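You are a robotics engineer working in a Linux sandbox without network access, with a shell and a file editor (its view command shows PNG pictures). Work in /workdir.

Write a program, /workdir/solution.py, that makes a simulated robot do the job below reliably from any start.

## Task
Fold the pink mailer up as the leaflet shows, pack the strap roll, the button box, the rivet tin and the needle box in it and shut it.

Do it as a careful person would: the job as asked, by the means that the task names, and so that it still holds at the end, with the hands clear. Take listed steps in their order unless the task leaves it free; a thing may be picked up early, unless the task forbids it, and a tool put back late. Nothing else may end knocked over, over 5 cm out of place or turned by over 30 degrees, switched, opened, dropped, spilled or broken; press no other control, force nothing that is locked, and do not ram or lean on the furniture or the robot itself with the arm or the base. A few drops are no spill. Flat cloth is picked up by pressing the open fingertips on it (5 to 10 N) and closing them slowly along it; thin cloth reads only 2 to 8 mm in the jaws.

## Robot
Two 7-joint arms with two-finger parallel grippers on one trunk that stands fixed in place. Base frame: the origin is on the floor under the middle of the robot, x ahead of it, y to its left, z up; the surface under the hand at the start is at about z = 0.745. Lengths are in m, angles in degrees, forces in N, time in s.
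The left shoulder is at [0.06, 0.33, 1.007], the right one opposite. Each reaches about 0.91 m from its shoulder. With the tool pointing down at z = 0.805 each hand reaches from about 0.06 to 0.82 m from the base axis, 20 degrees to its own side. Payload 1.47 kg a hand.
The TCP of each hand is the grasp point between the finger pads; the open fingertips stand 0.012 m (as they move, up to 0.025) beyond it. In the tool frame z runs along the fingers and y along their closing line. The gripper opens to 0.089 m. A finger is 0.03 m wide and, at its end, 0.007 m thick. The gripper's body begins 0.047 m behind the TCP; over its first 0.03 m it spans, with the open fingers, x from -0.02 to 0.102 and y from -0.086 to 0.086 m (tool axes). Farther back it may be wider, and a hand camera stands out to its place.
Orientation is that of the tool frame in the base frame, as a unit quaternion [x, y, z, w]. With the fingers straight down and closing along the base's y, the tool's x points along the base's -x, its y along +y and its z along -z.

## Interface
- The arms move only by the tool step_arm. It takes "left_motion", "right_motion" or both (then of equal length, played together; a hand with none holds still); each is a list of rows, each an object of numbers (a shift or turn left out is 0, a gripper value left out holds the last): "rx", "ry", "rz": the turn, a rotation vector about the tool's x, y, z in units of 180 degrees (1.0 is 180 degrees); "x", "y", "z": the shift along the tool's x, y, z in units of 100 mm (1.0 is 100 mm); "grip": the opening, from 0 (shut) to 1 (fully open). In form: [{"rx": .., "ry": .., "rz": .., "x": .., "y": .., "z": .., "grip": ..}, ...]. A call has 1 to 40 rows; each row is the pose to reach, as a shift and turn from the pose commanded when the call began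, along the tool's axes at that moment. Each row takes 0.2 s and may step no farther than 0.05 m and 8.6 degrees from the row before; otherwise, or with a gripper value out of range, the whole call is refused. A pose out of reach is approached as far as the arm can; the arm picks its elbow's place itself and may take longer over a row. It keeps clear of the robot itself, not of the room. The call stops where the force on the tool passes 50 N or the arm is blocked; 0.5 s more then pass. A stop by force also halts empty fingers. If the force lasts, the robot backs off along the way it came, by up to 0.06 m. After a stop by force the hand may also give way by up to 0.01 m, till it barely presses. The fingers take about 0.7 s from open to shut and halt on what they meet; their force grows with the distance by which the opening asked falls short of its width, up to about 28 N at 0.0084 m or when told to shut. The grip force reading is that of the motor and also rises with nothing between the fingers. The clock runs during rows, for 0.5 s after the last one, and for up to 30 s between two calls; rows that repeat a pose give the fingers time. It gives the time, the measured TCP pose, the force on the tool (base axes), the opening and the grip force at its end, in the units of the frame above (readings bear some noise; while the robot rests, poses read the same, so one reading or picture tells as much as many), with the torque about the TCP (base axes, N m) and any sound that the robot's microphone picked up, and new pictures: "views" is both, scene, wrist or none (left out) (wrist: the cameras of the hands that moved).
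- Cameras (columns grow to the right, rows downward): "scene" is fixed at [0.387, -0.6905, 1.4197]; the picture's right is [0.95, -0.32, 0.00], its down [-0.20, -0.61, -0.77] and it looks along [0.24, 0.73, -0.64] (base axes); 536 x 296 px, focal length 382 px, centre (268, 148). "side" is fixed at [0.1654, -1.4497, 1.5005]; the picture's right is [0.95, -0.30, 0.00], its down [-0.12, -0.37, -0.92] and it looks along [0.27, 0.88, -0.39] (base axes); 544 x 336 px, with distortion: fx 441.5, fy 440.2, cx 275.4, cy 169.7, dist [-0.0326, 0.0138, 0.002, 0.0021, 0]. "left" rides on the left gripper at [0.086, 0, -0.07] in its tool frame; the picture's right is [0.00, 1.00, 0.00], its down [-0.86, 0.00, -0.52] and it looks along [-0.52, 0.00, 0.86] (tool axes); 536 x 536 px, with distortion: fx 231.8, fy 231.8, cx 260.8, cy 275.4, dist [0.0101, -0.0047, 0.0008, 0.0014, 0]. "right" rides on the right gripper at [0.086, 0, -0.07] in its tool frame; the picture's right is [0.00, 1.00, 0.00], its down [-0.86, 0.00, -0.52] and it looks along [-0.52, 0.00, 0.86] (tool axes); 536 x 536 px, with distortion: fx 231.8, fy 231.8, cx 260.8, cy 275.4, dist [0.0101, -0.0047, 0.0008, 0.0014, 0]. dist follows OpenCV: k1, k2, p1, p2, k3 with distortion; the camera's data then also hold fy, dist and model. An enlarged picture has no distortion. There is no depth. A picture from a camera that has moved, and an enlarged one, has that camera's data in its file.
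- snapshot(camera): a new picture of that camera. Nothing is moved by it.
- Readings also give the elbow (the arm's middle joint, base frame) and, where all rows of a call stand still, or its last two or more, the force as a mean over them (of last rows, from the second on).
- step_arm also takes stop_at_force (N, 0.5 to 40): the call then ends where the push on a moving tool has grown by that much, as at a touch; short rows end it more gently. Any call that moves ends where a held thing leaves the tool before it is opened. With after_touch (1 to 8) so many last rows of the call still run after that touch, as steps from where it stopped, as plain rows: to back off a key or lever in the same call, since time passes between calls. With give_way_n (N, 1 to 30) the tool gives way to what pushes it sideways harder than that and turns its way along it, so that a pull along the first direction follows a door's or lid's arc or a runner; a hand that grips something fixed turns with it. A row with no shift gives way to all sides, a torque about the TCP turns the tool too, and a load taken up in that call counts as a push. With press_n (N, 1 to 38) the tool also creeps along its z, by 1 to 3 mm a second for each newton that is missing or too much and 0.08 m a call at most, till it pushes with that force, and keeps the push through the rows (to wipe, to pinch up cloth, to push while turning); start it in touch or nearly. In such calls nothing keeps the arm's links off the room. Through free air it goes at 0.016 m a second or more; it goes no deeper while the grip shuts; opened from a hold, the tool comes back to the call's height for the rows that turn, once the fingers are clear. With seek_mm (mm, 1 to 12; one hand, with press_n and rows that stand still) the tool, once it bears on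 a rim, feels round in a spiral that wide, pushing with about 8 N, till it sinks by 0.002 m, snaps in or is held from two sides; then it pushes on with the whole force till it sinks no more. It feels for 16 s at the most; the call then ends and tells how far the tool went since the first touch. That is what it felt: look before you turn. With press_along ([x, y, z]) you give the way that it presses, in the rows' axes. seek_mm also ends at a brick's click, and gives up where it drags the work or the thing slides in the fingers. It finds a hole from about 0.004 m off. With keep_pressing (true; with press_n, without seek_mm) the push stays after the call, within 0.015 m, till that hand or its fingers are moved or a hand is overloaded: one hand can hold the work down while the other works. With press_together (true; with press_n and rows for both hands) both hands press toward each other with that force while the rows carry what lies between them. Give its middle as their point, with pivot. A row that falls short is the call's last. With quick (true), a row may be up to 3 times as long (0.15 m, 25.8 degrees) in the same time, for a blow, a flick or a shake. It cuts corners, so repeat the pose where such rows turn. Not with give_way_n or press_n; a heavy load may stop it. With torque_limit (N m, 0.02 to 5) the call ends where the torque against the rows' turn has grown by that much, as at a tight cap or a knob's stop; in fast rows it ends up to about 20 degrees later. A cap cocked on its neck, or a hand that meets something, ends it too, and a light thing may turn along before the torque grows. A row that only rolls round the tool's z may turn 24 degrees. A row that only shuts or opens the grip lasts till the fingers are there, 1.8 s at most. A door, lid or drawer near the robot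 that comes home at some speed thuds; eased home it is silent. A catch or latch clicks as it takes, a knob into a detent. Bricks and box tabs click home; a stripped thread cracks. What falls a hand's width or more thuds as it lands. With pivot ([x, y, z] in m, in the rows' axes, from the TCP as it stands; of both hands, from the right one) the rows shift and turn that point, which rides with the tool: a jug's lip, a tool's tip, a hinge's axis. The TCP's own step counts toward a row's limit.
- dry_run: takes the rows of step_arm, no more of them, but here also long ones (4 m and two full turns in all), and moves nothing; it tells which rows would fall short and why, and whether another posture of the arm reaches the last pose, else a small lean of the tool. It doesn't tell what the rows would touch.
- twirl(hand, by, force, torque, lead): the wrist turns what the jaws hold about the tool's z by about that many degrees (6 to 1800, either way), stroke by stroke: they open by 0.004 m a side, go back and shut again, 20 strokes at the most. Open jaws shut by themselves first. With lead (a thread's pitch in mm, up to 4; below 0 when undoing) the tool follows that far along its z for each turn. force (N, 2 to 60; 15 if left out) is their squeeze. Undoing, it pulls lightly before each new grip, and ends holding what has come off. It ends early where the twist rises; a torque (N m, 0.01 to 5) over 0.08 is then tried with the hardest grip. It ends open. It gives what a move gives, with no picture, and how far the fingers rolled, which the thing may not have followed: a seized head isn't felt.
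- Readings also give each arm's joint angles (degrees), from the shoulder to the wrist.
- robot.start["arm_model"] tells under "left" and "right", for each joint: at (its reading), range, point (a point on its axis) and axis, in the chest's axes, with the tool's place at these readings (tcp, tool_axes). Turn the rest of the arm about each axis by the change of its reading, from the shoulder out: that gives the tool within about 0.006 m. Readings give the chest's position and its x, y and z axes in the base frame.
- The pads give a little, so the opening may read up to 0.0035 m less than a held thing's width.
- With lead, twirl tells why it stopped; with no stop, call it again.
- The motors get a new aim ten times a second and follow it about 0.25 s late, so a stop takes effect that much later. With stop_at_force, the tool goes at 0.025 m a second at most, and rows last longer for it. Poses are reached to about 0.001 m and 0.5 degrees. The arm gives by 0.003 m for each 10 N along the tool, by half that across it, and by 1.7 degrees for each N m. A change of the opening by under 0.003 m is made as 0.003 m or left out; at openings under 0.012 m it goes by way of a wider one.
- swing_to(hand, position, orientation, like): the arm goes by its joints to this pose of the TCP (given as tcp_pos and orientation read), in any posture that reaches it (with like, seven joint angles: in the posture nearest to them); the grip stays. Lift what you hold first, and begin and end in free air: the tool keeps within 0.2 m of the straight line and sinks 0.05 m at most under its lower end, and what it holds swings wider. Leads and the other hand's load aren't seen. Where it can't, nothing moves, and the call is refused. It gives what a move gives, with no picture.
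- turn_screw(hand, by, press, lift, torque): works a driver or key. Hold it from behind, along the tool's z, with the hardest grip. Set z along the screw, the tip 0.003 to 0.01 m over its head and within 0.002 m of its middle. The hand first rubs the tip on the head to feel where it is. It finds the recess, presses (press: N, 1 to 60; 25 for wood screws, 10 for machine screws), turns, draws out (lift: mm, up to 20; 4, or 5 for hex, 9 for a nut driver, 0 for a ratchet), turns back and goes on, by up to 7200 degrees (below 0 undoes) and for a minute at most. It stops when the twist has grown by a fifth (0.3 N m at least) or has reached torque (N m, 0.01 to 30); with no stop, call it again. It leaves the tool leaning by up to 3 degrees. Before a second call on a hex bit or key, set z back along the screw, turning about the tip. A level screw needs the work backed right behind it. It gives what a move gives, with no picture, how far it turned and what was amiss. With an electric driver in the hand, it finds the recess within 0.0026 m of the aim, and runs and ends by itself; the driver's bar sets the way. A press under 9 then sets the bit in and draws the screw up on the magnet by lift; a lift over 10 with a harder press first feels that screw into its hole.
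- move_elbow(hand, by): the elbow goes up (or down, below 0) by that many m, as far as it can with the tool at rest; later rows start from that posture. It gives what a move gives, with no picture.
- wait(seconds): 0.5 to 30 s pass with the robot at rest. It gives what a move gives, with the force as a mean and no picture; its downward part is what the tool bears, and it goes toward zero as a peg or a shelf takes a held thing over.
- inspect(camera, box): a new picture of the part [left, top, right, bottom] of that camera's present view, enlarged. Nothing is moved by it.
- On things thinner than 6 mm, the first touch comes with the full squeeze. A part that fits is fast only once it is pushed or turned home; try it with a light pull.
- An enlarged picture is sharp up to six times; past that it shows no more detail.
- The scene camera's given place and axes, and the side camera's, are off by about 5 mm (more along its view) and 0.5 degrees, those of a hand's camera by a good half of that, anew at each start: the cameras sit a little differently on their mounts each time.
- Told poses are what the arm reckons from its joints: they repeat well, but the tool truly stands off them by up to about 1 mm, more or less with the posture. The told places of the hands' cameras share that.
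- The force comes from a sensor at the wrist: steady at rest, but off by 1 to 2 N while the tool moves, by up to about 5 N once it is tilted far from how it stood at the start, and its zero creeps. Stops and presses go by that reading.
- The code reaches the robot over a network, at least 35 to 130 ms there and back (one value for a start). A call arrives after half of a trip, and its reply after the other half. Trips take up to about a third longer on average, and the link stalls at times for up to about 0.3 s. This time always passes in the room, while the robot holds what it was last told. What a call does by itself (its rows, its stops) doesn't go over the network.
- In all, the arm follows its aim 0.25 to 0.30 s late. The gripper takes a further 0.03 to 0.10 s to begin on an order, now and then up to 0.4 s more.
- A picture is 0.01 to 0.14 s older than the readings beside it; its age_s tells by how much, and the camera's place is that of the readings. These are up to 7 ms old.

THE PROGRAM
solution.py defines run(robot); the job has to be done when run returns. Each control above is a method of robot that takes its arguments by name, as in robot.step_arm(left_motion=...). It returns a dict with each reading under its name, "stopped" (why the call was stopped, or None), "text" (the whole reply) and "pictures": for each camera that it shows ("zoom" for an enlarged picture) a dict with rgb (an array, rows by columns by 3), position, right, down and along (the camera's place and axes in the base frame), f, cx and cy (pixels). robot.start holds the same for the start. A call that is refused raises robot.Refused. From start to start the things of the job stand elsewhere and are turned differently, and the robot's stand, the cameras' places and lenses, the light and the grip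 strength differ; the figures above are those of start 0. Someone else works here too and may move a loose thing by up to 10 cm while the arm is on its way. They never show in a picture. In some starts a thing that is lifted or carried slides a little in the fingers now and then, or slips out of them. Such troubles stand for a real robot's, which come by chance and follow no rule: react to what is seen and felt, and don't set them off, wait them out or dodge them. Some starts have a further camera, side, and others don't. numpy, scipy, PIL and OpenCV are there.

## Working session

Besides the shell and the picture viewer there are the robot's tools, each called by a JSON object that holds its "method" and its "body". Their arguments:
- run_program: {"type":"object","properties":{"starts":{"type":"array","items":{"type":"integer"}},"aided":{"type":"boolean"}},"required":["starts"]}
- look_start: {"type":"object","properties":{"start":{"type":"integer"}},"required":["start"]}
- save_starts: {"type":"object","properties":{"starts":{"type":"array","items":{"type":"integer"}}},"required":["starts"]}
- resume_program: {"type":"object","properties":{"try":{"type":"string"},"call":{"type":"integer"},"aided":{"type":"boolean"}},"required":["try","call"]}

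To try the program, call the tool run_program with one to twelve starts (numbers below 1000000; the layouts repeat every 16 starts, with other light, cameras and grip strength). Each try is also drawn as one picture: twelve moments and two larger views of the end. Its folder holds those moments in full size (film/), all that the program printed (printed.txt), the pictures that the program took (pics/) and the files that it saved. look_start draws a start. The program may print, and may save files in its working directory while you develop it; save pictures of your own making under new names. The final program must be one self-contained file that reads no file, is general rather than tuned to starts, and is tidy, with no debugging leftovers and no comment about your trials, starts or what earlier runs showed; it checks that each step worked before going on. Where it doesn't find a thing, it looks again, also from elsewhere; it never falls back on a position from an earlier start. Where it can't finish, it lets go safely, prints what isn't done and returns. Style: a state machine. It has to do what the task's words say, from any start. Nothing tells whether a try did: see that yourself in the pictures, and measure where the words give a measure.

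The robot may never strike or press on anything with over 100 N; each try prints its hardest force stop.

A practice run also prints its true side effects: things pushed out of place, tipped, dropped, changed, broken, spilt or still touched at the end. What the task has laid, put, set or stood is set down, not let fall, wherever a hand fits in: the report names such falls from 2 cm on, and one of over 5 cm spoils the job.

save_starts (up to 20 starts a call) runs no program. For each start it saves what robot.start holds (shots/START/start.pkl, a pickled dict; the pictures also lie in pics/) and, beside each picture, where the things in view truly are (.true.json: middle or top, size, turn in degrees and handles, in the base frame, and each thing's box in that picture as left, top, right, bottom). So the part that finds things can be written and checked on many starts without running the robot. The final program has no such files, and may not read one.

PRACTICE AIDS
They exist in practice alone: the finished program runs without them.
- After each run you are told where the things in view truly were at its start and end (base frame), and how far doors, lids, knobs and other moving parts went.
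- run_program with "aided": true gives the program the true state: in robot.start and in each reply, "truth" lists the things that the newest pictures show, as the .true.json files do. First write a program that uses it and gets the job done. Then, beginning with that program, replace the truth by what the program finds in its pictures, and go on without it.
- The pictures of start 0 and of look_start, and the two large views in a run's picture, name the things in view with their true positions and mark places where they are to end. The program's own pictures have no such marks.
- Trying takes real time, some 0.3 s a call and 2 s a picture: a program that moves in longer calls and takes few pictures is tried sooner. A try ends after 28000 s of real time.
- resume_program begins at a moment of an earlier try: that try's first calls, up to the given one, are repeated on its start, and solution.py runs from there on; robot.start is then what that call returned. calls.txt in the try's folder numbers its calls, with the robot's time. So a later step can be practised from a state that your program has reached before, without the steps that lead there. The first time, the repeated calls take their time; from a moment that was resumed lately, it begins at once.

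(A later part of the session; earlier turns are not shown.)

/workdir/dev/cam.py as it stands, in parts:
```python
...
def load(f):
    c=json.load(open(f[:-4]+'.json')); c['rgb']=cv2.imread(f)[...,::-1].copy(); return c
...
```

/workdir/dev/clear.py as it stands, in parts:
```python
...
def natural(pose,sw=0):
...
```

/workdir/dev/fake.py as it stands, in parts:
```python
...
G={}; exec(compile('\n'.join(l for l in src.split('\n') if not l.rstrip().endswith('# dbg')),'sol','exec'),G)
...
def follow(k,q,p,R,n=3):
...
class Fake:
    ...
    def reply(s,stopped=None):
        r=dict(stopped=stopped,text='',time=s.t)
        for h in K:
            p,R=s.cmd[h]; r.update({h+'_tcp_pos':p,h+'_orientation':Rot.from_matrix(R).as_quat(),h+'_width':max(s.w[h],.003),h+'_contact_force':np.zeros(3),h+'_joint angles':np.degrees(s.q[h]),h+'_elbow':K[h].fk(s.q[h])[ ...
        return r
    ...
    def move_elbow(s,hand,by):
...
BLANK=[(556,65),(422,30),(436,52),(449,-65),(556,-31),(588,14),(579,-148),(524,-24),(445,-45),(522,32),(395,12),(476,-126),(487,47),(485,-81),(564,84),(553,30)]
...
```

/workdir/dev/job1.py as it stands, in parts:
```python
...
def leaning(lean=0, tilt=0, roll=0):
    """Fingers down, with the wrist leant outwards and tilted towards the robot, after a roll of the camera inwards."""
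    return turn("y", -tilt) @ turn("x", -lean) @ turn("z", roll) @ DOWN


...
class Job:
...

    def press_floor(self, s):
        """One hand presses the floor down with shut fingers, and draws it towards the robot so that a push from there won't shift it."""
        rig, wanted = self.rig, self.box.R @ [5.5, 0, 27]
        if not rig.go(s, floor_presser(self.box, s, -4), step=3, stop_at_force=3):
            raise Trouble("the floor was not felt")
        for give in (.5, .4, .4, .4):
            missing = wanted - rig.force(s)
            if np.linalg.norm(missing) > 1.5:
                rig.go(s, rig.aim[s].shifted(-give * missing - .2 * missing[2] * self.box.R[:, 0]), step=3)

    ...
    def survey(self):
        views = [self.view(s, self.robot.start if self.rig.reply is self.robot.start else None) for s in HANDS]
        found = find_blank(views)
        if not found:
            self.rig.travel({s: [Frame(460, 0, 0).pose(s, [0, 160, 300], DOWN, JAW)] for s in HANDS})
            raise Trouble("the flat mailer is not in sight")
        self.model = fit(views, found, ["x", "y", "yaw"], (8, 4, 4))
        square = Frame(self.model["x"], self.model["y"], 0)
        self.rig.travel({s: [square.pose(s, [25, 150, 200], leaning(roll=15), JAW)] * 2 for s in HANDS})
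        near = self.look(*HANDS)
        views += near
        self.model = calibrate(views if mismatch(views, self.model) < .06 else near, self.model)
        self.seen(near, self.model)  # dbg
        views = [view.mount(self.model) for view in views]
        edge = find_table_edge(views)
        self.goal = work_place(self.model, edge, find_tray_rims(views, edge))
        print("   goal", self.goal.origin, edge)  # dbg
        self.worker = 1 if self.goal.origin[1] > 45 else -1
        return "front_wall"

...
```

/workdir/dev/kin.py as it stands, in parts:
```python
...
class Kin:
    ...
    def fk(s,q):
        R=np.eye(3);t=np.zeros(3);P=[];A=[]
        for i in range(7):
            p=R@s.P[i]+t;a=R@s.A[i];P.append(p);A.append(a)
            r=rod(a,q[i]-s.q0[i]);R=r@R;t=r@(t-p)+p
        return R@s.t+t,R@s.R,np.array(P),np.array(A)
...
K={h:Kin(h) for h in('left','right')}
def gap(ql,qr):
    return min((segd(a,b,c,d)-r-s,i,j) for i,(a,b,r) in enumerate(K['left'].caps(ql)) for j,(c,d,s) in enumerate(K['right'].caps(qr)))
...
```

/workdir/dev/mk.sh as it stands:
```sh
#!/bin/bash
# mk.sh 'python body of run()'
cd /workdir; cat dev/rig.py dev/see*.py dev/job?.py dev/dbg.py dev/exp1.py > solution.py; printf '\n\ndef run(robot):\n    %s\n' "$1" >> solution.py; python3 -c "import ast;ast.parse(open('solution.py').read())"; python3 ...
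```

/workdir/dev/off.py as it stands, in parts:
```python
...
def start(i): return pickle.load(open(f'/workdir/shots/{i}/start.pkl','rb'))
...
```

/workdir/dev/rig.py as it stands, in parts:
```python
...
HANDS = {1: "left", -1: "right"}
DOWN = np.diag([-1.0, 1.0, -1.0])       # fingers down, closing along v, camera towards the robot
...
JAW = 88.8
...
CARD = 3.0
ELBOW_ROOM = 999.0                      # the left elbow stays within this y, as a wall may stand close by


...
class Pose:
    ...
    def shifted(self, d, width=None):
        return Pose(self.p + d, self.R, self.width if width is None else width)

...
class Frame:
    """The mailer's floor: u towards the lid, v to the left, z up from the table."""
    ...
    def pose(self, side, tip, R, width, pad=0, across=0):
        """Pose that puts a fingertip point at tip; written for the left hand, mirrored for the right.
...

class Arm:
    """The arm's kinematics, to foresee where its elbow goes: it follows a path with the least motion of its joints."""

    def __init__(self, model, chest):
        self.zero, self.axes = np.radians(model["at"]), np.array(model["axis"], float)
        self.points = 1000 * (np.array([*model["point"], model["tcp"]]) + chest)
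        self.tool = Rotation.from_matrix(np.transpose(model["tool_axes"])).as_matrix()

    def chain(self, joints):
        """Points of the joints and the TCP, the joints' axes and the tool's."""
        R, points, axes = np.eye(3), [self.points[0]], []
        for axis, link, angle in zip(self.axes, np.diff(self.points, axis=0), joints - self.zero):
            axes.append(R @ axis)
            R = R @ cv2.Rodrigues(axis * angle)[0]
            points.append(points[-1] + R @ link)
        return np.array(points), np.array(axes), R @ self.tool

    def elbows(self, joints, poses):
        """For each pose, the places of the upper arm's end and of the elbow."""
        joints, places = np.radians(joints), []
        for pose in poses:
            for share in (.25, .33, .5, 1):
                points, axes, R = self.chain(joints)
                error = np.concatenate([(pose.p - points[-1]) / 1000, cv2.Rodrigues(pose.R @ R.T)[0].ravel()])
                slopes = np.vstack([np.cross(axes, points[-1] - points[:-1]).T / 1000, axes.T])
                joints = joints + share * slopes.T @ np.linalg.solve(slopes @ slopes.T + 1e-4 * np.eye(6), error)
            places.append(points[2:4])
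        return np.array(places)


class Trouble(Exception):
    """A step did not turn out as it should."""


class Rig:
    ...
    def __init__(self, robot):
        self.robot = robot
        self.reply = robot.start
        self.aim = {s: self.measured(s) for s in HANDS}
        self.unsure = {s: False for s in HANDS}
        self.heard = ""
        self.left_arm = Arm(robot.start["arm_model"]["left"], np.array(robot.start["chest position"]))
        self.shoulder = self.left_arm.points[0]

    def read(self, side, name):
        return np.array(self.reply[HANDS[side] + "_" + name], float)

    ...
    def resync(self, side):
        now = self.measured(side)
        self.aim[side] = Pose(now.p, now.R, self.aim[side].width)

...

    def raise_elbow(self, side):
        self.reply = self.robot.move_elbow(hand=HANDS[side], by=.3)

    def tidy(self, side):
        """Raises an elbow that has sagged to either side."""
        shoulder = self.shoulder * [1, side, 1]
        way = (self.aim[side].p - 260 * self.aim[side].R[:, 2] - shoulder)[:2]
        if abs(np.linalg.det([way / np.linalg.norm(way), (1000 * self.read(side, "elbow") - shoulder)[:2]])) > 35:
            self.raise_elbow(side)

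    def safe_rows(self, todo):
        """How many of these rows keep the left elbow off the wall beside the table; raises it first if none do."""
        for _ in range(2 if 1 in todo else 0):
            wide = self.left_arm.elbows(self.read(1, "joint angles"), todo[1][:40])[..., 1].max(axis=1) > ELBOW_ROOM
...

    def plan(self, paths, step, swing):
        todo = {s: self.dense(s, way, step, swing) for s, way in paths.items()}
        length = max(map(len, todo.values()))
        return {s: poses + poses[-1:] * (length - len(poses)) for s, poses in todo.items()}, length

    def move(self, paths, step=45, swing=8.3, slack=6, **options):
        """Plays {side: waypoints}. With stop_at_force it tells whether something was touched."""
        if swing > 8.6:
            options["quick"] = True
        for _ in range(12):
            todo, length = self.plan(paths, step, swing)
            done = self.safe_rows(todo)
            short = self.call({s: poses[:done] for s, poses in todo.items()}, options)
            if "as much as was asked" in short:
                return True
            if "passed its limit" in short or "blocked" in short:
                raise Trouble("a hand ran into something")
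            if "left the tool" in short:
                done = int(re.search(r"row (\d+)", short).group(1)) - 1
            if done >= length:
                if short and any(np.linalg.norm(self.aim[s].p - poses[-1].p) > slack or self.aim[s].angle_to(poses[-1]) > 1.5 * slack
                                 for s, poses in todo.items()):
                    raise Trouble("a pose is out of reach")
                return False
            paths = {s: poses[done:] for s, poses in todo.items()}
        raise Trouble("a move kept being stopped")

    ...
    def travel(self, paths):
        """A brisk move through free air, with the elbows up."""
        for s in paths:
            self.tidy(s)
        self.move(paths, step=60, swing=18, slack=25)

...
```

```bash
cd /workdir; cat dev/fake.py; cat dev/fall.sh; cat dev/clear.py; cat dev/kin.py; cat dev/exp1.py; nproc
```

```text
# offline kinematic run of the job: python3 dev/fake.py [start...] ; env V=1 verbose, X= goal x
import sys,os,pickle,json,glob; sys.path.insert(0,'/workdir/dev')
from kin import K,gap,np,Rot
import cv2
src=''.join(open(f).read() for f in ['/workdir/dev/rig.py']+sorted(glob.glob('/workdir/dev/see*.py'))+sorted(glob.glob('/workdir/dev/job?.py')))
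G={}; exec(compile('\n'.join(l for l in src.split('\n') if not l.rstrip().endswith('# dbg')),'sol','exec'),G)
WALL=[.777,.647,.689,.58,.662,.698,.532,.641,.614,.668,.675,.594,.727,.608,.749,.661]
def jac(k,q):
    t,r,P,A=k.fk(q); return t,r,P,np.vstack([np.cross(A,t-P).T,A.T])
def follow(k,q,p,R,n=3):
    for share in [1/i for i in range(n,0,-1)]+[1]:
        t,r,P,J=jac(k,q); e=share*np.r_[p-t,cv2.Rodrigues(R@r.T)[0].ravel()]; W=np.ones(7)
        for _ in range(3):
            Jw=J*W; dq=W*(Jw.T@np.linalg.solve(Jw@Jw.T+1e-4*np.eye(6),e)); over=((q+dq<k.lim[:,0])|(q+dq>k.lim[:,1]))&(W>0)
            if not over.any(): break
            W[over]=0
        q=np.clip(q+dq,*k.lim.T)
    t,r,P,A=k.fk(q); return q,max(1000*np.linalg.norm(p-t),np.degrees(np.linalg.norm(cv2.Rodrigues(R@r.T)[0])))
class Fake:
    Refused=Exception
    def __init__(s,i):
        st=pickle.load(open(f'/workdir/shots/{i}/start.pkl','rb')); s.q={h:np.radians(st[h+'_joint angles']) for h in K}
        s.cmd={h:K[h].fk(s.q[h])[:2] for h in K}; s.w={h:.0888 for h in K}; s.t=0; s.log=[]; s.tag=''
        s.start={**s.reply(),'arm_model':st['arm_model'],'chest position':st['chest position']}
    def reply(s,stopped=None):
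        r=dict(stopped=stopped,text='',time=s.t)
        for h in K:
            p,R=s.cmd[h]; r.update({h+'_tcp_pos':p,h+'_orientation':Rot.from_matrix(R).as_quat(),h+'_width':max(s.w[h],.003),h+'_contact_force':np.zeros(3),h+'_joint angles':np.degrees(s.q[h]),h+'_elbow':K[h].fk(s.q[h])[2][3]})
        return r
    def note(s,h,err,jump):
        q=np.degrees(s.q[h]); f=sys._getframe(); names=[]
        while f: names.append(f.f_code.co_name+':%d'%f.f_lineno) if f.f_code.co_filename=='sol' else 0; f=f.f_back
        names=[n for n in names if n.split(':')[0] not in('call','move','go','travel','press','safe_rows','raise_elbow')]
        s.log.append(dict(h=h,q=q,err=err,jump=jump,ey=K[h].fk(s.q[h])[2][2:4,1].max(),ez=K[h].fk(s.q[h])[2][2:6,2].min(),gap=gap(s.q['left'],s.q['right'])[0],where='<'.join(names[:2]),lim=np.degrees(np.minimum(s.q[h]-K[h].lim[:,0],K[h].lim[:,1]-s.q[h])).min()))
    def step_arm(s,left_motion=None,right_motion=None,stop_at_force=None,quick=False,**kw):
        rows={h:m for h,m in(('left',left_motion),('right',right_motion)) if m}; base=dict(s.cmd); n=len(next(iter(rows.values()))); assert 0<n<=40
        for i in range(n):
            for h,m in rows.items():
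                r=m[i]; p0,R0=base[h]; p=p0+R0@np.array([r['x'],r['y'],r['z']])*.1; R=R0@Rot.from_rotvec(np.pi*np.array([r['rx'],r['ry'],r['rz']])).as_matrix()
                assert np.linalg.norm(p-s.cmd[h][0])<.05*(3 if quick else 1) and np.degrees(Rot.from_matrix(R.T@s.cmd[h][1]).magnitude())<8.6*(3 if quick else 1)
                q0=s.q[h]; s.q[h],err=follow(K[h],q0,p,R)
                if err>1: s.q[h],err=follow(K[h],q0,p,R,16)
                pass; s.cmd[h]=(p,R); s.w[h]=r['grip']*.0888; s.note(h,err,np.degrees(abs(s.q[h]-q0).max()))
        s.t+=.2*n+.6
        return s.reply('as much as was asked' if stop_at_force else None)
    def wait(s,seconds): s.t+=seconds; return s.reply()
    def move_elbow(s,hand,by):
        k=K[hand]; z0=k.fk(s.q[hand])[2][3,2]
        for _ in range(200):
            t,r,P,J=jac(k,s.q[hand]); n=np.linalg.svd(J)[2][-1]; best=None
            for d in(.03,-.03):
                q,err=follow(k,np.clip(s.q[hand]+d*n,*k.lim.T),*s.cmd[hand],1); z=k.fk(q)[2][3,2]
                if err<.5 and (z-P[3,2])*np.sign(by)>2e-5 and abs(z-z0)<abs(by): best=q
            if best is None: break
            s.q[hand]=best
        s.t+=1.3; s.elbows=getattr(s,'elbows',0)+1; s.note(hand,0,0); return s.reply()
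BLANK=[(556,65),(422,30),(436,52),(449,-65),(556,-31),(588,14),(579,-148),(524,-24),(445,-45),(522,32),(395,12),(476,-126),(487,47),(485,-81),(564,84),(553,30)]
def run(i,until='done'):
    rob=Fake(i); job=G['Job'](rob); Frame=G['Frame']
    T=json.load(open(f'/workdir/shots/{i}/pics/000_scene.true.json')); T={t['name']:t for t in (T if isinstance(T,list) else T['things'])}; job.T=T
    yaw=(T['pink mailer']['yaw']+90+90)%180-90; job.model=dict(x=BLANK[i][0],y=BLANK[i][1],yaw=yaw)
    def look(*a):
        if job.model.get('front')==15: job.model['front']=23
        if job.model.get('back')==83: pass
        return []
    job.look=look; job.rig.force=lambda s: job.box.R@([5.5,0,27] if s==job.worker else [-11,0,0])
    exec(open('/workdir/dev/fakehooks.py').read(),dict(G,job=job,rob=rob,T=T))
    square=Frame(*BLANK[i],0); job.rig.travel({s:[square.pose(s,[25,150,200],G['leaning'](roll=15),88.8)]*2 for s in(1,-1)})
    job.goal=Frame(float(os.environ.get('X',465 if BLANK[i][0]<440 else 495)),BLANK[i][1]*.88,0); job.worker=1 if BLANK[i][1]*.88>45 else -1
    if 'W' in os.environ: job.worker=int(os.environ['W'])
    state='front_wall'
    while state not in(until,'done') and hasattr(job,state): state=getattr(job,state)()
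    return rob
if __name__=='__main__':
    for i in map(int,sys.argv[1:]):
        rob=run(i,os.environ.get('U','done')); L=rob.log; bad={}
        for e in L:
            for name,flag,val in(('wall',e['h']=='left' and e['ey']>WALL[i]-.09,1000*(e['ey']+.06-WALL[i])),('err',e['err']>2,e['err']),('lim',e['lim']<3,-e['lim']),('gap',e['gap']<.005,-1000*e['gap']),('jump',e['jump']>32,e['jump']),('low',e['ez']<.85,850-1000*e['ez'])):
                key=(e['where'],e['h'][0],name)
                if flag and (key not in bad or val>bad[key][0]): bad[key]=(val,e['q'].round().astype(int).tolist())
        print(i,'t=%.0f'%rob.t,'elbows',getattr(rob,'elbows',0),'maxy %.3f'%max(e['ey'] for e in L if e['h']=='left'),{n:sum(k[2]==n for k in bad) for n in('wall','err','lim','gap','jump','low')})
        if os.environ.get('V'):
            for k,v in bad.items():
                if k[2] in os.environ['V'] or os.environ['V']=='1': print('    ',*k,'%.0f'%v[0],v[1])
#!/bin/bash
export OMP_NUM_THREADS=1 OPENBLAS_NUM_THREADS=1; cd /workdir
python3 dev/fake.py 0 1 2 3 4 5 6 7 > /tmp/fa.txt 2>&1 & python3 dev/fake.py 8 9 10 11 12 13 14 15 > /tmp/fb.txt 2>&1; wait; cat /tmp/fa.txt /tmp/fb.txt | sed "s/'//g"
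import sys; sys.path.insert(0,'/workdir/dev'); sys.path.insert(0,'/tmp')
from fake import *
globals().update({k:v for k,v in G.items() if not k.startswith('__')})
from scipy.spatial import cKDTree
def grid(*r,st=4): return np.stack(np.meshgrid(*[np.linspace(a,b,max(2,int(abs(b-a)/st)+1)) for a,b in r]),-1).reshape(-1,len(r))
def tube(a,b,z0,z1,p=2.):
    g=grid((0,360),(z0,z1),st=5); c,s=cos(g[:,0]),sin(g[:,0]); k=(abs(c)**p+abs(s)**p)**(-1/p); return np.column_stack([a*c*k,b*s*k,g[:,1]])
def hand(w):
    t=tip_length(w); P={}
    g=grid((-15,15),(0,1),(0,44),st=3.7); f=np.column_stack([g[:,0],w/2+g[:,1]*(7+g[:,2]/8),t-g[:,2]]); P['f+']=f; P['f-']=f*[1,-1,1]
    g=grid((-12,12),(0,1),(0,1),st=.12); g=g[np.isin(g[:,0],np.unique(g[:,0])[::33])]
    top=min(w/2+50,86); d=t+47
    k=np.column_stack([g[:,0],(w/2+g[:,1]*14)*(1-g[:,2])+g[:,2]*(10+g[:,1]*(top-10)),t-44-g[:,2]*26]); k2=np.column_stack([g[:,0],top+(50-top)*g[:,2],t-70-g[:,2]*20])
    k=np.vstack([k,k2]); P['knuckle']=np.vstack([k,k*[1,-1,1]])
    P['body']=np.vstack([tube(20,50,-47,-60,3),tube(30,55,-60,-75,3),tube(37,55,-75,-130,3)])
    P['black']=grid((-58,-37),(-20,20),(-117,-80))
    P['cam']=np.vstack([grid((73,105),(-17,17),(-96,-62),st=5),np.linspace([80,0,-90],[37,0,-120],12)])
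    P['wrist']=tube(45,45,-130,-260)
    return P
def card(model):
    out={}
    for name,(R,sh) in placements(model).items():
        o=np.array(PANELS[name][3],np.float32); g=grid(*zip(o.min(0),o.max(0)),st=3)
        g=g[[cv2.pointPolygonTest(o,tuple(map(float,p)),False)>=0 for p in g]]; out[name]=lifted(g,1.5)@R.T+sh
    return out
_c={}
def near(pose,model,only=None,skip=(),limit=8):
    key=tuple(sorted(model.items()))
    if key not in _c: _c[key]={n:cKDTree(p) for n,p in card(model).items()}
    res=[]
    for part,pts in hand(pose.width).items():
        W=pose.p+pts@pose.R.T
        if W[:,2].min()-TABLE<(3 if part[0]=='f' else 25): res.append('%s/table %.0f'%(part,W[:,2].min()-TABLE))
        for n,tree in _c[key].items():
            if (only and not any(o in n for o in only)) or any(s in part+'/'+n for s in skip): continue
            d=tree.query(W,distance_upper_bound=limit+2)[0].min()-1.5
            if d<limit: res.append('%s/%s %.0f'%(part,n,d))
    return res
def hands(a,b,limit=12):
    res=[]
    for n,p in hand(a.width).items():
        t=cKDTree(a.p+p@a.R.T)
        for m,q in hand(b.width).items():
            d=t.query(b.p+q@b.R.T,distance_upper_bound=limit)[0].min()
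            if d<limit: res.append('%s|%s %.0f'%(n,m,d))
    return res
k=K['left']
def natural(pose,sw=0):
    p=pose.p/1000; w=p-.24*pose.R[:,2]; az=np.degrees(np.arctan2(w[1]-.33,w[0]-.06)); best=None
    for j5,j7 in((0,-120),(0,0),(70,-120),(-70,0),(70,120)):
        q=np.radians([-az,10,sw,125,j5,45,j7])
        for it in range(40):
            t,r,P,J=jac(k,q); e=np.r_[p-t,.3*cv2.Rodrigues(pose.R@r.T)[0].ravel()]; J[3:]*=.3; J[:,2]=0
            dq=J.T@np.linalg.solve(J@J.T+1e-5*np.eye(6),e); q=q+dq*min(1,.3/abs(dq).max())
            if np.linalg.norm(e)<1e-4: break
        d=(np.degrees(q)+180)%360-180
        if np.linalg.norm(e)<1e-3 and abs(d[0])<100 and 0<d[3]<180 and (best is None or abs(d[4])<abs(best[4])): best=d
        if best is not None and best[5]>0: break
    return best
def joints(f,places=((465,-130),(465,75),(500,0))):
    return ' | '.join('-' if d is None else '%d %d %d %d'%tuple(d[3:]) for d in [natural(f(Frame(x,y,0))) for x,y in places])
B=Frame(480,0,0); M=dict(x=480,y=0,yaw=0)
import numpy as np,pickle
from scipy.spatial.transform import Rotation as Rot
M=pickle.load(open('/workdir/shots/0/start.pkl','rb'))['arm_model']
CH=np.array([0,0,1.007])
def rod(a,t):
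    K=np.array([[0,-a[2],a[1]],[a[2],0,-a[0]],[-a[1],a[0],0]]); return np.eye(3)+np.sin(t)*K+(1-np.cos(t))*K@K
class Kin:
    def __init__(s,h):
        m=M[h]; s.q0=np.radians(m['at']); s.P=np.array(m['point'])+CH; s.A=np.array(m['axis']); s.A/=np.linalg.norm(s.A,axis=1)[:,None]
        s.t=np.array(m['tcp'])+CH; s.R=Rot.from_matrix(np.array(m['tool_axes']).T).as_matrix(); s.lim=np.radians(m['range'])
    def fk(s,q):
        R=np.eye(3);t=np.zeros(3);P=[];A=[]
        for i in range(7):
            p=R@s.P[i]+t;a=R@s.A[i];P.append(p);A.append(a)
            r=rod(a,q[i]-s.q0[i]);R=r@R;t=r@(t-p)+p
        return R@s.t+t,R@s.R,np.array(P),np.array(A)
    def ik(s,p,R,q,n=60,up=.02):
        q=q.copy()
        for k in range(n):
            t,r,P,A=s.fk(q)
            e=np.r_[p-t,.25*Rot.from_matrix(R@r.T).as_rotvec()]
            J=np.vstack([np.cross(A,t-P).T,.25*A.T])
            if np.linalg.norm(e)<2e-4 and k>2:break
            Ji=J.T@np.linalg.inv(J@J.T+1e-4*np.eye(6))
            g=np.zeros(7);g[:3]=np.cross(A[:3],P[3]-P[:3])[:,2]*up*10
            g+=np.clip(s.lim[:,0]+.25-q,0,1)*.3-np.clip(q-s.lim[:,1]+.25,0,1)*.3
            dq=Ji@e+(np.eye(7)-Ji@J)@g*(k<n-10)
            q=np.clip(q+dq*min(1,.2/max(1e-9,abs(dq).max())),s.lim[:,0]+.03,s.lim[:,1]-.03)
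        return q,np.linalg.norm(e)
    def caps(s,q):
        t,R,P,A=s.fk(q)
        return [(P[1],P[2],.06),(P[2],P[3],.06),(P[3],P[4]-A[4]*np.sign(A[4]@(P[4]-P[3]))*.25,.055),(P[4]-A[4]*np.sign(A[4]@(P[4]-P[3]))*.25,P[4],.048),(P[4],t-R[:,2]*.24,.05),(t-R[:,2]*.24,t-R[:,2]*.13,.045),
          (t+R@[0,.022,-.08],t+R@[0,.022,-.13],.037),(t+R@[0,-.022,-.08],t+R@[0,-.022,-.13],.037),(t+R@[0,0,-.04],t+R@[0,0,.01],.018),(t+R@[.09,0,-.079],t+R@[.04,0,-.115],.018)]
def segd(a,b,c,d):
    t=np.linspace(0,1,9)[:,None]
    return np.linalg.norm((a+(b-a)*t)[:,None]-(c+(d-c)*t)[None],axis=2).min()
K={h:Kin(h) for h in('left','right')}
def gap(ql,qr):
    return min((segd(a,b,c,d)-r-s,i,j) for i,(a,b,r) in enumerate(K['left'].caps(ql)) for j,(c,d,s) in enumerate(K['right'].caps(qr)))
def orient(z,x):
    z=np.array(z,float);z/=np.linalg.norm(z);x=np.array(x,float);x-=z*(x@z);x/=np.linalg.norm(x);return np.column_stack([x,np.cross(z,x),z])

def exp(robot):
    job=make(robot,{'model': {'x': 440.0, 'y': -80.336, 'yaw': 0, 'left pitch': 0.205, 'left pan': -0.3, 'left roll': 0.076, 'left right': 0.495, 'left down': -2.092, 'left along': -2.796, 'left bleed': -0.154, 'right pitch': -0.486, 'right pan': -0.175, 'right roll': -0.042, 'right right': 1.179, 'right down': 0.398, 'right along': 0.15, 'right bleed': -0.372, 'front': 90.844}, 'tables': {'left': ('arr', [-0.09200000017881393, -0.16500000655651093, 4.978000164031982]), 'right': ('arr', [-0.0860000029206276, -0.1599999964237213, 5.191999912261963])}, 'loose': ['front'], 'goal': ('Frame', 440.0, -80.33566725372332, 0.0), 'holder': None, 'held': ('Frame', 440.0, -80.33566725372332, 0.0), 'worker': -1, 'time': 47.8}); rig=job.rig; s=-1; box=Frame(441,-80,0); rig.aim[1].width=0; rig.aim[-1].width=0
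    def rep(t): rig.reply={**rig.reply,'truth':robot.snapshot(camera='scene')['truth']+robot.snapshot(camera='right')['truth']}; job.say(t)
    ear=lambda a: np.interp(a,[88,116,145,165],[0,-2,-22,-30])
    for a in (152,160):
        rig.go(s,ear_grip(box,s,a,ear(a)),slack=20); rep('over %s'%rig.read(s,'joint angles'))
    rig.wait(30); rep('held')
    rig.go(s,*[ear_grip(box,s,a,ear(a)) for a in span(160,95,7)],ear_grip(box,s,95,0,34,under=False),slack=20)
    rig.go(s,rig.aim[s].shifted(-70*rig.aim[s].R[:,2])); rep('off')
    rig.wait(10); rep('10'); rig.wait(20); rep('30')
2
```

```bash
cd /workdir; python3 -c "
import pickle,numpy as np
for i in range(16):
    s=pickle.load(open(f'shots/{i}/start.pkl','rb')); print(i,np.round(s['left_joint angles']).astype(int),np.round(s['right_joint angles']).astype(int),np.round(s['left_tcp_pos'],2),np.round(s['right_tcp_pos'],2),np.round(s['left_orientation'],2))
"
python3 - <<'E'
import sys; sys.path.insert(0,'/workdir/dev')
from clear import *
for x,y in((420,30),(556,-31),(588,14),(579,-148)):
    print(natural(Frame(x,y,0).pose(1,[25,150,200],leaning(roll=15),88.8)).round(), natural(Frame(x,y,0).pose(1,[25,150,200],leaning(roll=90),88.8)).round())
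E
```

```text
0 [  72  -26  -42  124  -17   76 -143] [  83  -17  -50  113  -13   79 -142] [0.42 0.19 1.03] [ 0.44 -0.14  1.06] [ 0.  1.  0. -0.]
1 [  38  -21  -15  120   -5   80 -156] [  94  -28  -63  123  -26   72 -138] [0.41 0.21 1.07] [ 0.45 -0.19  0.99] [-0.  1.  0.  0.]
2 [  82  -34  -59  121  -29   80 -146] [  83  -23  -52  125  -19   71 -140] [0.46 0.27 1.02] [ 0.43 -0.17  1.  ] [-0.  1.  0.  0.]
3 [  40  -14  -14  122   -3   72 -153] [  74  -45  -40  123  -27   94 -139] [0.43 0.16 1.02] [ 0.38 -0.27  1.09] [-0.  1.  0.  0.]
4 [-42 -37   2 142   1  75 139] [  80  -32  -46  119  -22   85 -139] [0.29 0.52 1.01] [ 0.42 -0.2   1.07] [0. 1. 0. 0.]
5 [-54 -15   8 122   2  74 134] [  83  -19  -52  123  -16   70 -141] [0.34 0.61 1.03] [ 0.44 -0.15  1.  ] [-0.  1.  0.  0.]
6 [  28   -4    3  114    0   70 -149] [  86  -49  -55  125  -38   88 -136] [0.45 0.1  1.01] [ 0.42 -0.27  1.03] [-0.  1.  0. -0.]
7 [  39  -15  -14  126   -4   68 -154] [  81  -30  -47  118  -22   84 -139] [0.43 0.17 1.  ] [ 0.42 -0.19  1.07] [0. 1. 0. 0.]
8 [  61  -24  -23  120   -9   84 -138] [  93  -44  -55  114  -35   94 -136] [0.37 0.14 1.08] [ 0.44 -0.25  1.08] [-0.  1.  0.  0.]
9 [  71  -20  -46  118  -14   76 -149] [  82  -30  -48  120  -22   81 -139] [0.45 0.2  1.04] [ 0.42 -0.19  1.05] [0. 1. 0. 0.]
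10 [  61  -23  -22  120   -9   82 -138] [  81  -28  -50  125  -22   75 -139] [0.37 0.13 1.08] [ 0.42 -0.19  1.02] [0. 1. 0. 0.]
11 [  42  -14   -4  114   -1   80 -142] [  74  -44  -41  125  -27   91 -139] [0.38 0.08 1.07] [ 0.38 -0.26  1.07] [-0.  1.  0. -0.]
12 [  67  -26  -50  123  -21   75 -154] [  26   -4    4  120    0   64 -150] [0.45 0.28 1.02] [ 0.45 -0.1   0.98] [ 0.  1.  0. -0.]
13 [  40  -10  -13  124   -2   66 -152] [  93  -44  -65  123  -39   82 -137] [0.44 0.14 0.99] [ 0.46 -0.26  1.  ] [-0.  1. -0.  0.]
14 [  29  -22  -19  131   -7   70 -167] [  83  -17  -50  117  -14   74 -142] [0.43 0.29 1.01] [ 0.44 -0.14  1.03] [-0.  1.  0.  0.]
15 [  37  -23  -16  124   -6   79 -156] [  49  -18  -11  116   -4   81 -141] [0.41 0.22 1.06] [ 0.38 -0.11  1.08] [ 0.  1.  0. -0.]
[  21.  -10.    0.  129.   -0.   61. -144.] [ 21. -10.   0. 129.  -0.  61. -69.]
[  22.   18.    0.   95.    0.   67. -143.] [ 22.  18.   0.  95.   0.  67. -68.]
[  17.   21.    0.   91.    0.   68. -148.] [ 17.  21.   0.  91.   0.  68. -73.]
[  31.   34.    0.   71.    0.   75. -134.] [ 31.  34.   0.  71.   0.  75. -59.]
```

```bash
cd /workdir; python3 - <<'E'
import re
p='dev/rig.py'; s=open(p).read()
a=s.index('class Arm:'); b=s.index('class Trouble')
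s=s[:a]+s[b:]
s=s.replace("ELBOW_ROOM = 999.0                      # the left elbow stays within this y, as a wall may stand close by\n","ELBOW_UP = [20, 0, 0, 120, 0, 65, -140]  # joint angles of an easy posture over the table\n")
s=s.replace('''        self.left_arm = Arm(robot.start["arm_model"]["left"], np.array(robot.start["chest position"]))
        self.shoulder = self.left_arm.points[0]
''','''        self.shoulder = 1000 * np.add(robot.start["arm_model"]["left"]["point"][0], robot.start["chest position"])
''')
a=s.index('    def raise_elbow'); b=s.index('    def plan(')
s=s[:a]+'''    def raise_elbow(self, side):
        """Raises an elbow that has sagged to either side, since a wall may stand close by."""
        shoulder = self.shoulder * [1, side, 1]
        way = (self.aim[side].p - 260 * self.aim[side].R[:, 2] - shoulder)[:2]
        if abs(np.linalg.det([way / np.linalg.norm(way), (1000 * self.read(side, "elbow") - shoulder)[:2]])) > 35:
            self.reply = self.robot.move_elbow(hand=HANDS[side], by=.3)

    def swing(self, side, pose):
        self.reply = self.robot.swing_to(hand=HANDS[side], position=(pose.p / 1000).tolist(),
                                         orientation=Rotation.from_matrix(pose.R).as_quat().tolist(), like=ELBOW_UP)
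        self.resync(side)

'''+s[b:]
s=s.replace("            done = self.safe_rows(todo)\n","            done = 40\n").replace("self.tidy(s)","self.raise_elbow(s)")
open(p,'w').write(s)
p='dev/job1.py'; s=open(p).read()
s=s.replace('''        square = Frame(self.model["x"], self.model["y"], 0)
        self.rig.travel({s: [square.pose(s, [25, 150, 200], leaning(roll=15), JAW)] * 2 for s in HANDS})
''','''        self.spread(Frame(self.model["x"] + 25, self.model["y"], 0), 150, 200)
''').replace('''            self.rig.travel({s: [Frame(460, 0, 0).pose(s, [0, 160, 300], DOWN, JAW)] for s in HANDS})
''','''            self.spread(Frame(460, 0, 0), 160, 300)
''').replace('''    def press_floor(self, s):''','''    def spread(self, middle, v, z):
        """Both hands look down from either side of a place; a wrist that is wound up the wrong way swings round."""
        poses = {s: middle.pose(s, [0, v, z], leaning(roll=15), JAW) for s in HANDS}
        wound = [s for s in HANDS if self.rig.read(s, "joint angles")[6] > 60]
        for s in wound:
            self.rig.swing(s, poses[s].shifted([0, 100 * s, 50]))
        self.rig.travel({s: [pose] * 2 for s, pose in poses.items()})

    def press_floor(self, s):''')
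open(p,'w').write(s)
p='dev/fake.py'; s=open(p).read()
s=s.replace("    def wait(s,seconds)","""    def swing_to(s,hand,position,orientation,like):
        s.cmd[hand]=(np.array(position),Rot.from_quat(orientation).as_matrix()); s.q[hand],_=follow(K[hand],np.radians(like),*s.cmd[hand],20); s.t+=4; return s.reply()
    def wait(s,seconds)""")
s=s.replace("square=Frame(*BLANK[i],0); job.rig.travel({s:[square.pose(s,[25,150,200],G['leaning'](roll=15),88.8)]*2 for s in(1,-1)})","job.spread(Frame(BLANK[i][0]+25,BLANK[i][1],0),150,200)")
open(p,'w').write(s)
E
dev/fall.sh | head -20; dev/mk.sh "drive(robot,until='sides')"
```

```text
0 t=188 elbows 5 maxy 0.571 {wall: 0, err: 0, lim: 2, gap: 4, jump: 1, low: 0}
1 t=186 elbows 4 maxy 0.397 {wall: 0, err: 0, lim: 3, gap: 0, jump: 1, low: 0}
2 t=190 elbows 7 maxy 0.576 {wall: 0, err: 0, lim: 9, gap: 4, jump: 2, low: 0}
3 t=187 elbows 4 maxy 0.401 {wall: 0, err: 0, lim: 1, gap: 8, jump: 0, low: 0}
4 t=191 elbows 4 maxy 0.421 {wall: 0, err: 1, lim: 2, gap: 5, jump: 2, low: 0}
5 t=194 elbows 6 maxy 0.376 {wall: 0, err: 1, lim: 26, gap: 0, jump: 1, low: 0}
6 t=184 elbows 2 maxy 0.339 {wall: 0, err: 0, lim: 1, gap: 3, jump: 1, low: 0}
7 t=186 elbows 4 maxy 0.391 {wall: 0, err: 0, lim: 2, gap: 5, jump: 3, low: 0}
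8 t=187 elbows 4 maxy 0.422 {wall: 0, err: 0, lim: 2, gap: 0, jump: 1, low: 0}
9 t=187 elbows 4 maxy 0.377 {wall: 0, err: 1, lim: 2, gap: 0, jump: 2, low: 0}
10 t=189 elbows 6 maxy 0.391 {wall: 0, err: 0, lim: 3, gap: 0, jump: 2, low: 0}
11 t=184 elbows 2 maxy 0.349 {wall: 0, err: 0, lim: 1, gap: 0, jump: 0, low: 0}
12 t=185 elbows 3 maxy 0.380 {wall: 0, err: 1, lim: 4, gap: 2, jump: 1, low: 0}
13 t=184 elbows 2 maxy 0.367 {wall: 0, err: 0, lim: 1, gap: 8, jump: 1, low: 0}
14 t=189 elbows 5 maxy 0.574 {wall: 0, err: 0, lim: 3, gap: 0, jump: 1, low: 0}
15 t=187 elbows 4 maxy 0.376 {wall: 0, err: 1, lim: 3, gap: 8, jump: 1, low: 0}
```

{"method": "run_program", "body": {"starts": [4], "aided": true}}

```text
start 4: the program ran to its end; ended at 30 s after 18 calls; force stops 0; side effects: order box is still touched; picture: runs/042_start4/film.png
truly, at the start (base frame, m): pink mailer middle [0.556, -0.031, 0.746], turned -85.0 degrees; strap roll middle [0.663, 0.293, 0.76], turned -91.0 degrees; pink mailer inside top [0.56, -0.03, 0.748], turned -85.0 degrees; button box middle [0.573, 0.298, 0.759], turned -96.0 degrees; rivet tin middle [0.657, -0.366, 0.759], turned -65.0 degrees; needle box middle [0.573, -0.4, 0.758], turned -71.0 degrees; pink mailer right front ear middle [0.475, -0.161, 0.746], turned to -0.0 degrees (shut 90.0, open 0.0); pink mailer right wall top middle [0.57, -0.195, 0.746], turned to 0.0 degrees (shut 90.0, open 0.0); pink mailer right outer wall middle [0.567, -0.16, 0.746], turned to 0.0 degrees (shut 90.0, open 0.0); pink mailer right inner wall middle [0.573, -0.229, 0.746], turned to 0.0 degrees (shut 90.0, open 0.0); pink mailer front wall middle [0.463, -0.039, 0.746], turned to 0.0 degrees (shut 90.0, open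 0.0); pink mailer right back ear middle [0.658, -0.145, 0.746], turned to 0.0 degrees (shut 90.0, open 0.0); notions tray middle [0.615, -0.383, 0.75], turned -68.0 degrees; pink mailer left front ear middle [0.453, 0.083, 0.746], turned to -0.0 degrees (shut 90.0, open 0.0); pink mailer back wall middle [0.648, -0.023, 0.746], turned to -0.0 degrees (shut 90.0, open 0.0)
truly, at the end (base frame, m): pink mailer middle [0.556, -0.031, 0.746], turned -85.0 degrees; strap roll middle [0.663, 0.293, 0.76], turned -91.0 degrees; pink mailer inside top [0.56, -0.03, 0.748], turned -85.0 degrees; button box middle [0.573, 0.298, 0.759], turned -96.0 degrees; rivet tin middle [0.657, -0.366, 0.759], turned -65.0 degrees; needle box middle [0.573, -0.4, 0.758], turned -71.0 degrees; pink mailer front wall middle [0.464, -0.039, 0.746], turned to -0.0 degrees (shut 90.0, open 0.0); pink mailer back wall middle [0.649, -0.022, 0.746], turned to 0.0 degrees (shut 90.0, open 0.0); pink mailer left front ear middle [0.454, 0.083, 0.747], turned to 0.0 degrees (shut 90.0, open 0.0); pink mailer right back ear middle [0.658, -0.145, 0.746], turned to 0.0 degrees (shut 90.0, open 0.0); pink mailer left back ear middle [0.637, 0.099, 0.746], turned to 0.0 degrees (shut 90.0, open 0.0); pink mailer left outer wall middle [0.545, 0.099, 0.746], turned to 0.0 degrees (shut 90.0, open 0.0); pink mailer right outer wall middle [0.567, -0.16, 0.746], turned to 0.0 degrees (shut 90.0, open 0.0); pink mailer lid middle [0.74, -0.015, 0.746], turned to -0.0 degrees (shut 90.0, open 0.0); pink mailer right front ear middle [0.475, -0.161, 0.747], turned to 0.0 degrees (shut 90.0, open 0.0); pink mailer left wall top middle [0.542, 0.134, 0.747], turned to -0.0 degrees (shut 90.0, open 0.0)
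truly, parts that move: pink mailer right front ear turns from 90 (shut) to 0 (open) degrees: -0 at the start, -0 to -0 on the way, 0 at the end; pink mailer right wall top turns from 90 (shut) to 0 (open) degrees: 0 at the start, 0 to 0 on the way, 0 at the end; pink mailer right outer wall turns from 90 (shut) to 0 (open) degrees: 0 at the start, 0 to 0 on the way, 0 at the end; pink mailer right inner wall turns from 90 (shut) to 0 (open) degrees: 0 at the start, 0 to 0 on the way, 0 at the end; pink mailer front wall turns from 90 (shut) to 0 (open) degrees: 0 at the start, 0 to 0 on the way, -0 at the end; pink mailer right back ear turns from 90 (shut) to 0 (open) degrees: 0 at the start, 0 to 0 on the way, 0 at the end; pink mailer left front ear turns from 90 (shut) to 0 (open) degrees: -0 at the start, -0 to -0 on the way, 0 at the end; pink mailer back wall turns from 90 (shut) to 0 (open) degrees: -0 at the start, -0 to -0 on the way, 0 at the end
== survey 0.0
10 SEEN 552.3 -32.5 y5.0  mis 0.00 |  | 556 -31 746 y5 t0 | L -0.1 0.3 -0.2 R -0.2 0.0 -0.3 
10 SEEN 556.1 -32.0 y5.2  mis 0.00 |  | 556 -31 746 y5 t0 | L -0.1 0.3 -0.2 R -0.2 0.0 -0.3 
   goal [495.         -56.02078515 745.        ] 399.0
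== front_wall 10.1
18 SEEN 556.3 -30.9 y5.3 f=0 mis 0.00 |  | 556 -31 746 y5 t0 | L -0.2 0.4 0.1 R 0.4 0.0 -0.3 
   SHORT left hand out of reach, approached as far as the arm can: row 1 (row 1: the arm would meet the robot's body; short by 0.001 m and 0.0 degrees) [array([ 62.,  30., -22., 117.,  15.,  34., -54.]), array([ 39.,  40., -15.,  97.,  32.,  42.,  -0.])] [array([-0.4,  0.4,  0.4]), array([ 6. , -0.7, 25.3])]
29 edge [-1.3  0.3  0.5][-0.4  0.4  0.4] |  | 556 -31 746 y5 t0 | L -0.4 0.4 0.4 R 6.0 -0.7 25.3 
TROUBLE the front wall's edge was not felt
29  |  | 556 -31 746 y5 t0 | L -0.4 0.4 0.4 R 6.0 -0.7 25.3
```

```bash
cd /workdir; python3 - <<'E'
import sys; sys.path.insert(0,'/workdir/dev')
from kin import *
ql=np.radians([ 62.,  30., -22., 117.,  15.,  34., -54.]); qr=np.radians([ 39.,  40., -15.,  97.,  32.,  42.,  -0.])
print(gap(ql,qr)); print(K['left'].fk(ql)[2].round(3)); print(K['right'].fk(qr)[2].round(3))
E
V=gap python3 dev/fake.py 0 3 4 6 13 15 | sed "s/'//g" | cut -c1-130 | head -50; ls runs/042_start4 runs/042_start4/film
```

```text
(np.float64(0.006882922153970877), 4, 4)
[[ 0.06   0.33   1.007]
 [ 0.06   0.33   1.007]
 [ 0.129  0.201  1.261]
 [ 0.166  0.173  1.236]
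 [ 0.386  0.029  1.004]
 [ 0.386  0.029  1.004]
 [ 0.457 -0.008  0.91 ]]
[[ 0.06  -0.33   1.007]
 [ 0.06  -0.33   1.007]
 [ 0.206 -0.211  1.231]
 [ 0.245 -0.198  1.199]
 [ 0.52  -0.091  1.009]
 [ 0.52  -0.091  1.009]
 [ 0.597 -0.064  0.916]]
0 t=188 elbows 5 maxy 0.571 {wall: 0, err: 0, lim: 2, gap: 4, jump: 1, low: 0}
     front_wall:685 r gap -3 [52, 22, -9, 112, 2, 43, -48]
     front_wall:685 l gap -3 [36, 37, -15, 100, 30, 43, 3]
     lift_edge:720<front_wall:692 r gap 3 [50, 28, -9, 109, 3, 41, -50]
     front_wall:701 r gap 4 [49, 29, -8, 110, 3, 39, -50]
3 t=187 elbows 4 maxy 0.401 {wall: 0, err: 0, lim: 1, gap: 8, jump: 0, low: 0}
     front_wall:685 l gap 24 [56, 18, 1, 117, -5, 45, 3]
     front_wall:685 r gap 33 [30, 25, 1, 118, 18, 39, -17]
     front_wall:686 l gap 5 [56, 26, 0, 118, -6, 36, 4]
     press_floor:622<front_wall:690 r gap 7 [29, 27, 1, 118, 19, 38, -18]
     lift_edge:712<front_wall:692 l gap 11 [55, 27, 0, 118, -6, 35, 4]
     lift_edge:720<front_wall:692 l gap 35 [54, 22, 0, 117, -5, 41, 1]
     lift_edge:721<front_wall:692 l gap 15 [56, 19, 0, 121, -6, 37, 4]
     front_wall:701 l gap 29 [55, 21, 1, 117, -6, 42, 3]
4 t=191 elbows 4 maxy 0.421 {wall: 0, err: 1, lim: 2, gap: 5, jump: 2, low: 0}
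     front_wall:685 l gap -2 [41, 19, 0, 117, -4, 42, -41]
     front_wall:685 r gap 0 [39, 40, -15, 95, 30, 45, 2]
     lift_edge:712<front_wall:692 l gap -4 [41, 28, 0, 117, -5, 33, -40]
     lift_edge:720<front_wall:692 l gap 6 [40, 24, 0, 114, -4, 39, -42]
     front_wall:701 l gap 6 [39, 26, 1, 114, -4, 37, -42]
6 t=184 elbows 2 maxy 0.339 {wall: 0, err: 0, lim: 1, gap: 3, jump: 1, low: 0}
     front_wall:685 r gap -4 [26, 35, -13, 104, 28, 41, 3]
     lift_edge:720<front_wall:692 l gap 2 [49, 39, -5, 90, 2, 48, -55]
     front_wall:701 l gap 3 [49, 41, -5, 90, 2, 47, -55]
13 t=184 elbows 2 maxy 0.367 {wall: 0, err: 0, lim: 1, gap: 8, jump: 1, low: 0}
     front_wall:685 l gap 15 [59, 20, -6, 115, -2, 44, -17]
     front_wall:685 r gap 22 [31, 27, -5, 114, 23, 39, -11]
     front_wall:686 l gap 1 [58, 28, -6, 116, -1, 35, -17]
     press_floor:622<front_wall:690 r gap 3 [31, 29, -5, 114, 24, 38, -11]
     lift_edge:712<front_wall:692 l gap 7 [58, 29, -6, 116, -1, 35, -18]
     lift_edge:720<front_wall:692 l gap 25 [57, 24, -6, 114, -1, 40, -19]
     lift_edge:721<front_wall:692 l gap 6 [58, 21, -6, 119, -1, 36, -18]
     front_wall:701 l gap 22 [56, 26, -6, 114, -1, 39, -19]
15 t=187 elbows 4 maxy 0.376 {wall: 0, err: 1, lim: 3, gap: 8, jump: 1, low: 0}
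     front_wall:685 l gap 8 [34, 13, 3, 126, -5, 39, -42]
     front_wall:685 r gap 12 [54, 49, -31, 84, 44, 54, -2]
     front_wall:686 l gap -2 [34, 21, 2, 127, -7, 30, -40]
     press_floor:622<front_wall:690 r gap 1 [54, 51, -31, 84, 45, 53, -2]
     lift_edge:712<front_wall:692 l gap 3 [34, 23, 2, 126, -7, 29, -41]
     lift_edge:720<front_wall:692 l gap 16 [33, 19, 2, 123, -5, 36, -43]
     lift_edge:721<front_wall:692 l gap -2 [32, 14, 4, 129, -2, 32, -45]
     front_wall:701 l gap 14 [32, 21, 3, 123, -6, 34, -42]
runs/042_start4:
calls.txt
film
film.png
fit01_left.jpg
fit01_right.jpg
fit02_left.jpg
fit02_right.jpg
fit03_left.jpg
pics
printed.txt
solution.py
state_front_wall.txt
state_survey.txt

runs/042_start4/film:
00_0s.png
01_7s.png
02_7s.png
03_18s.png
04_18s.png
05_23s.png
06_23s.png
07_29s.png
08_29s.png
09_29s.png
10_29s.png
11_30s.png
```

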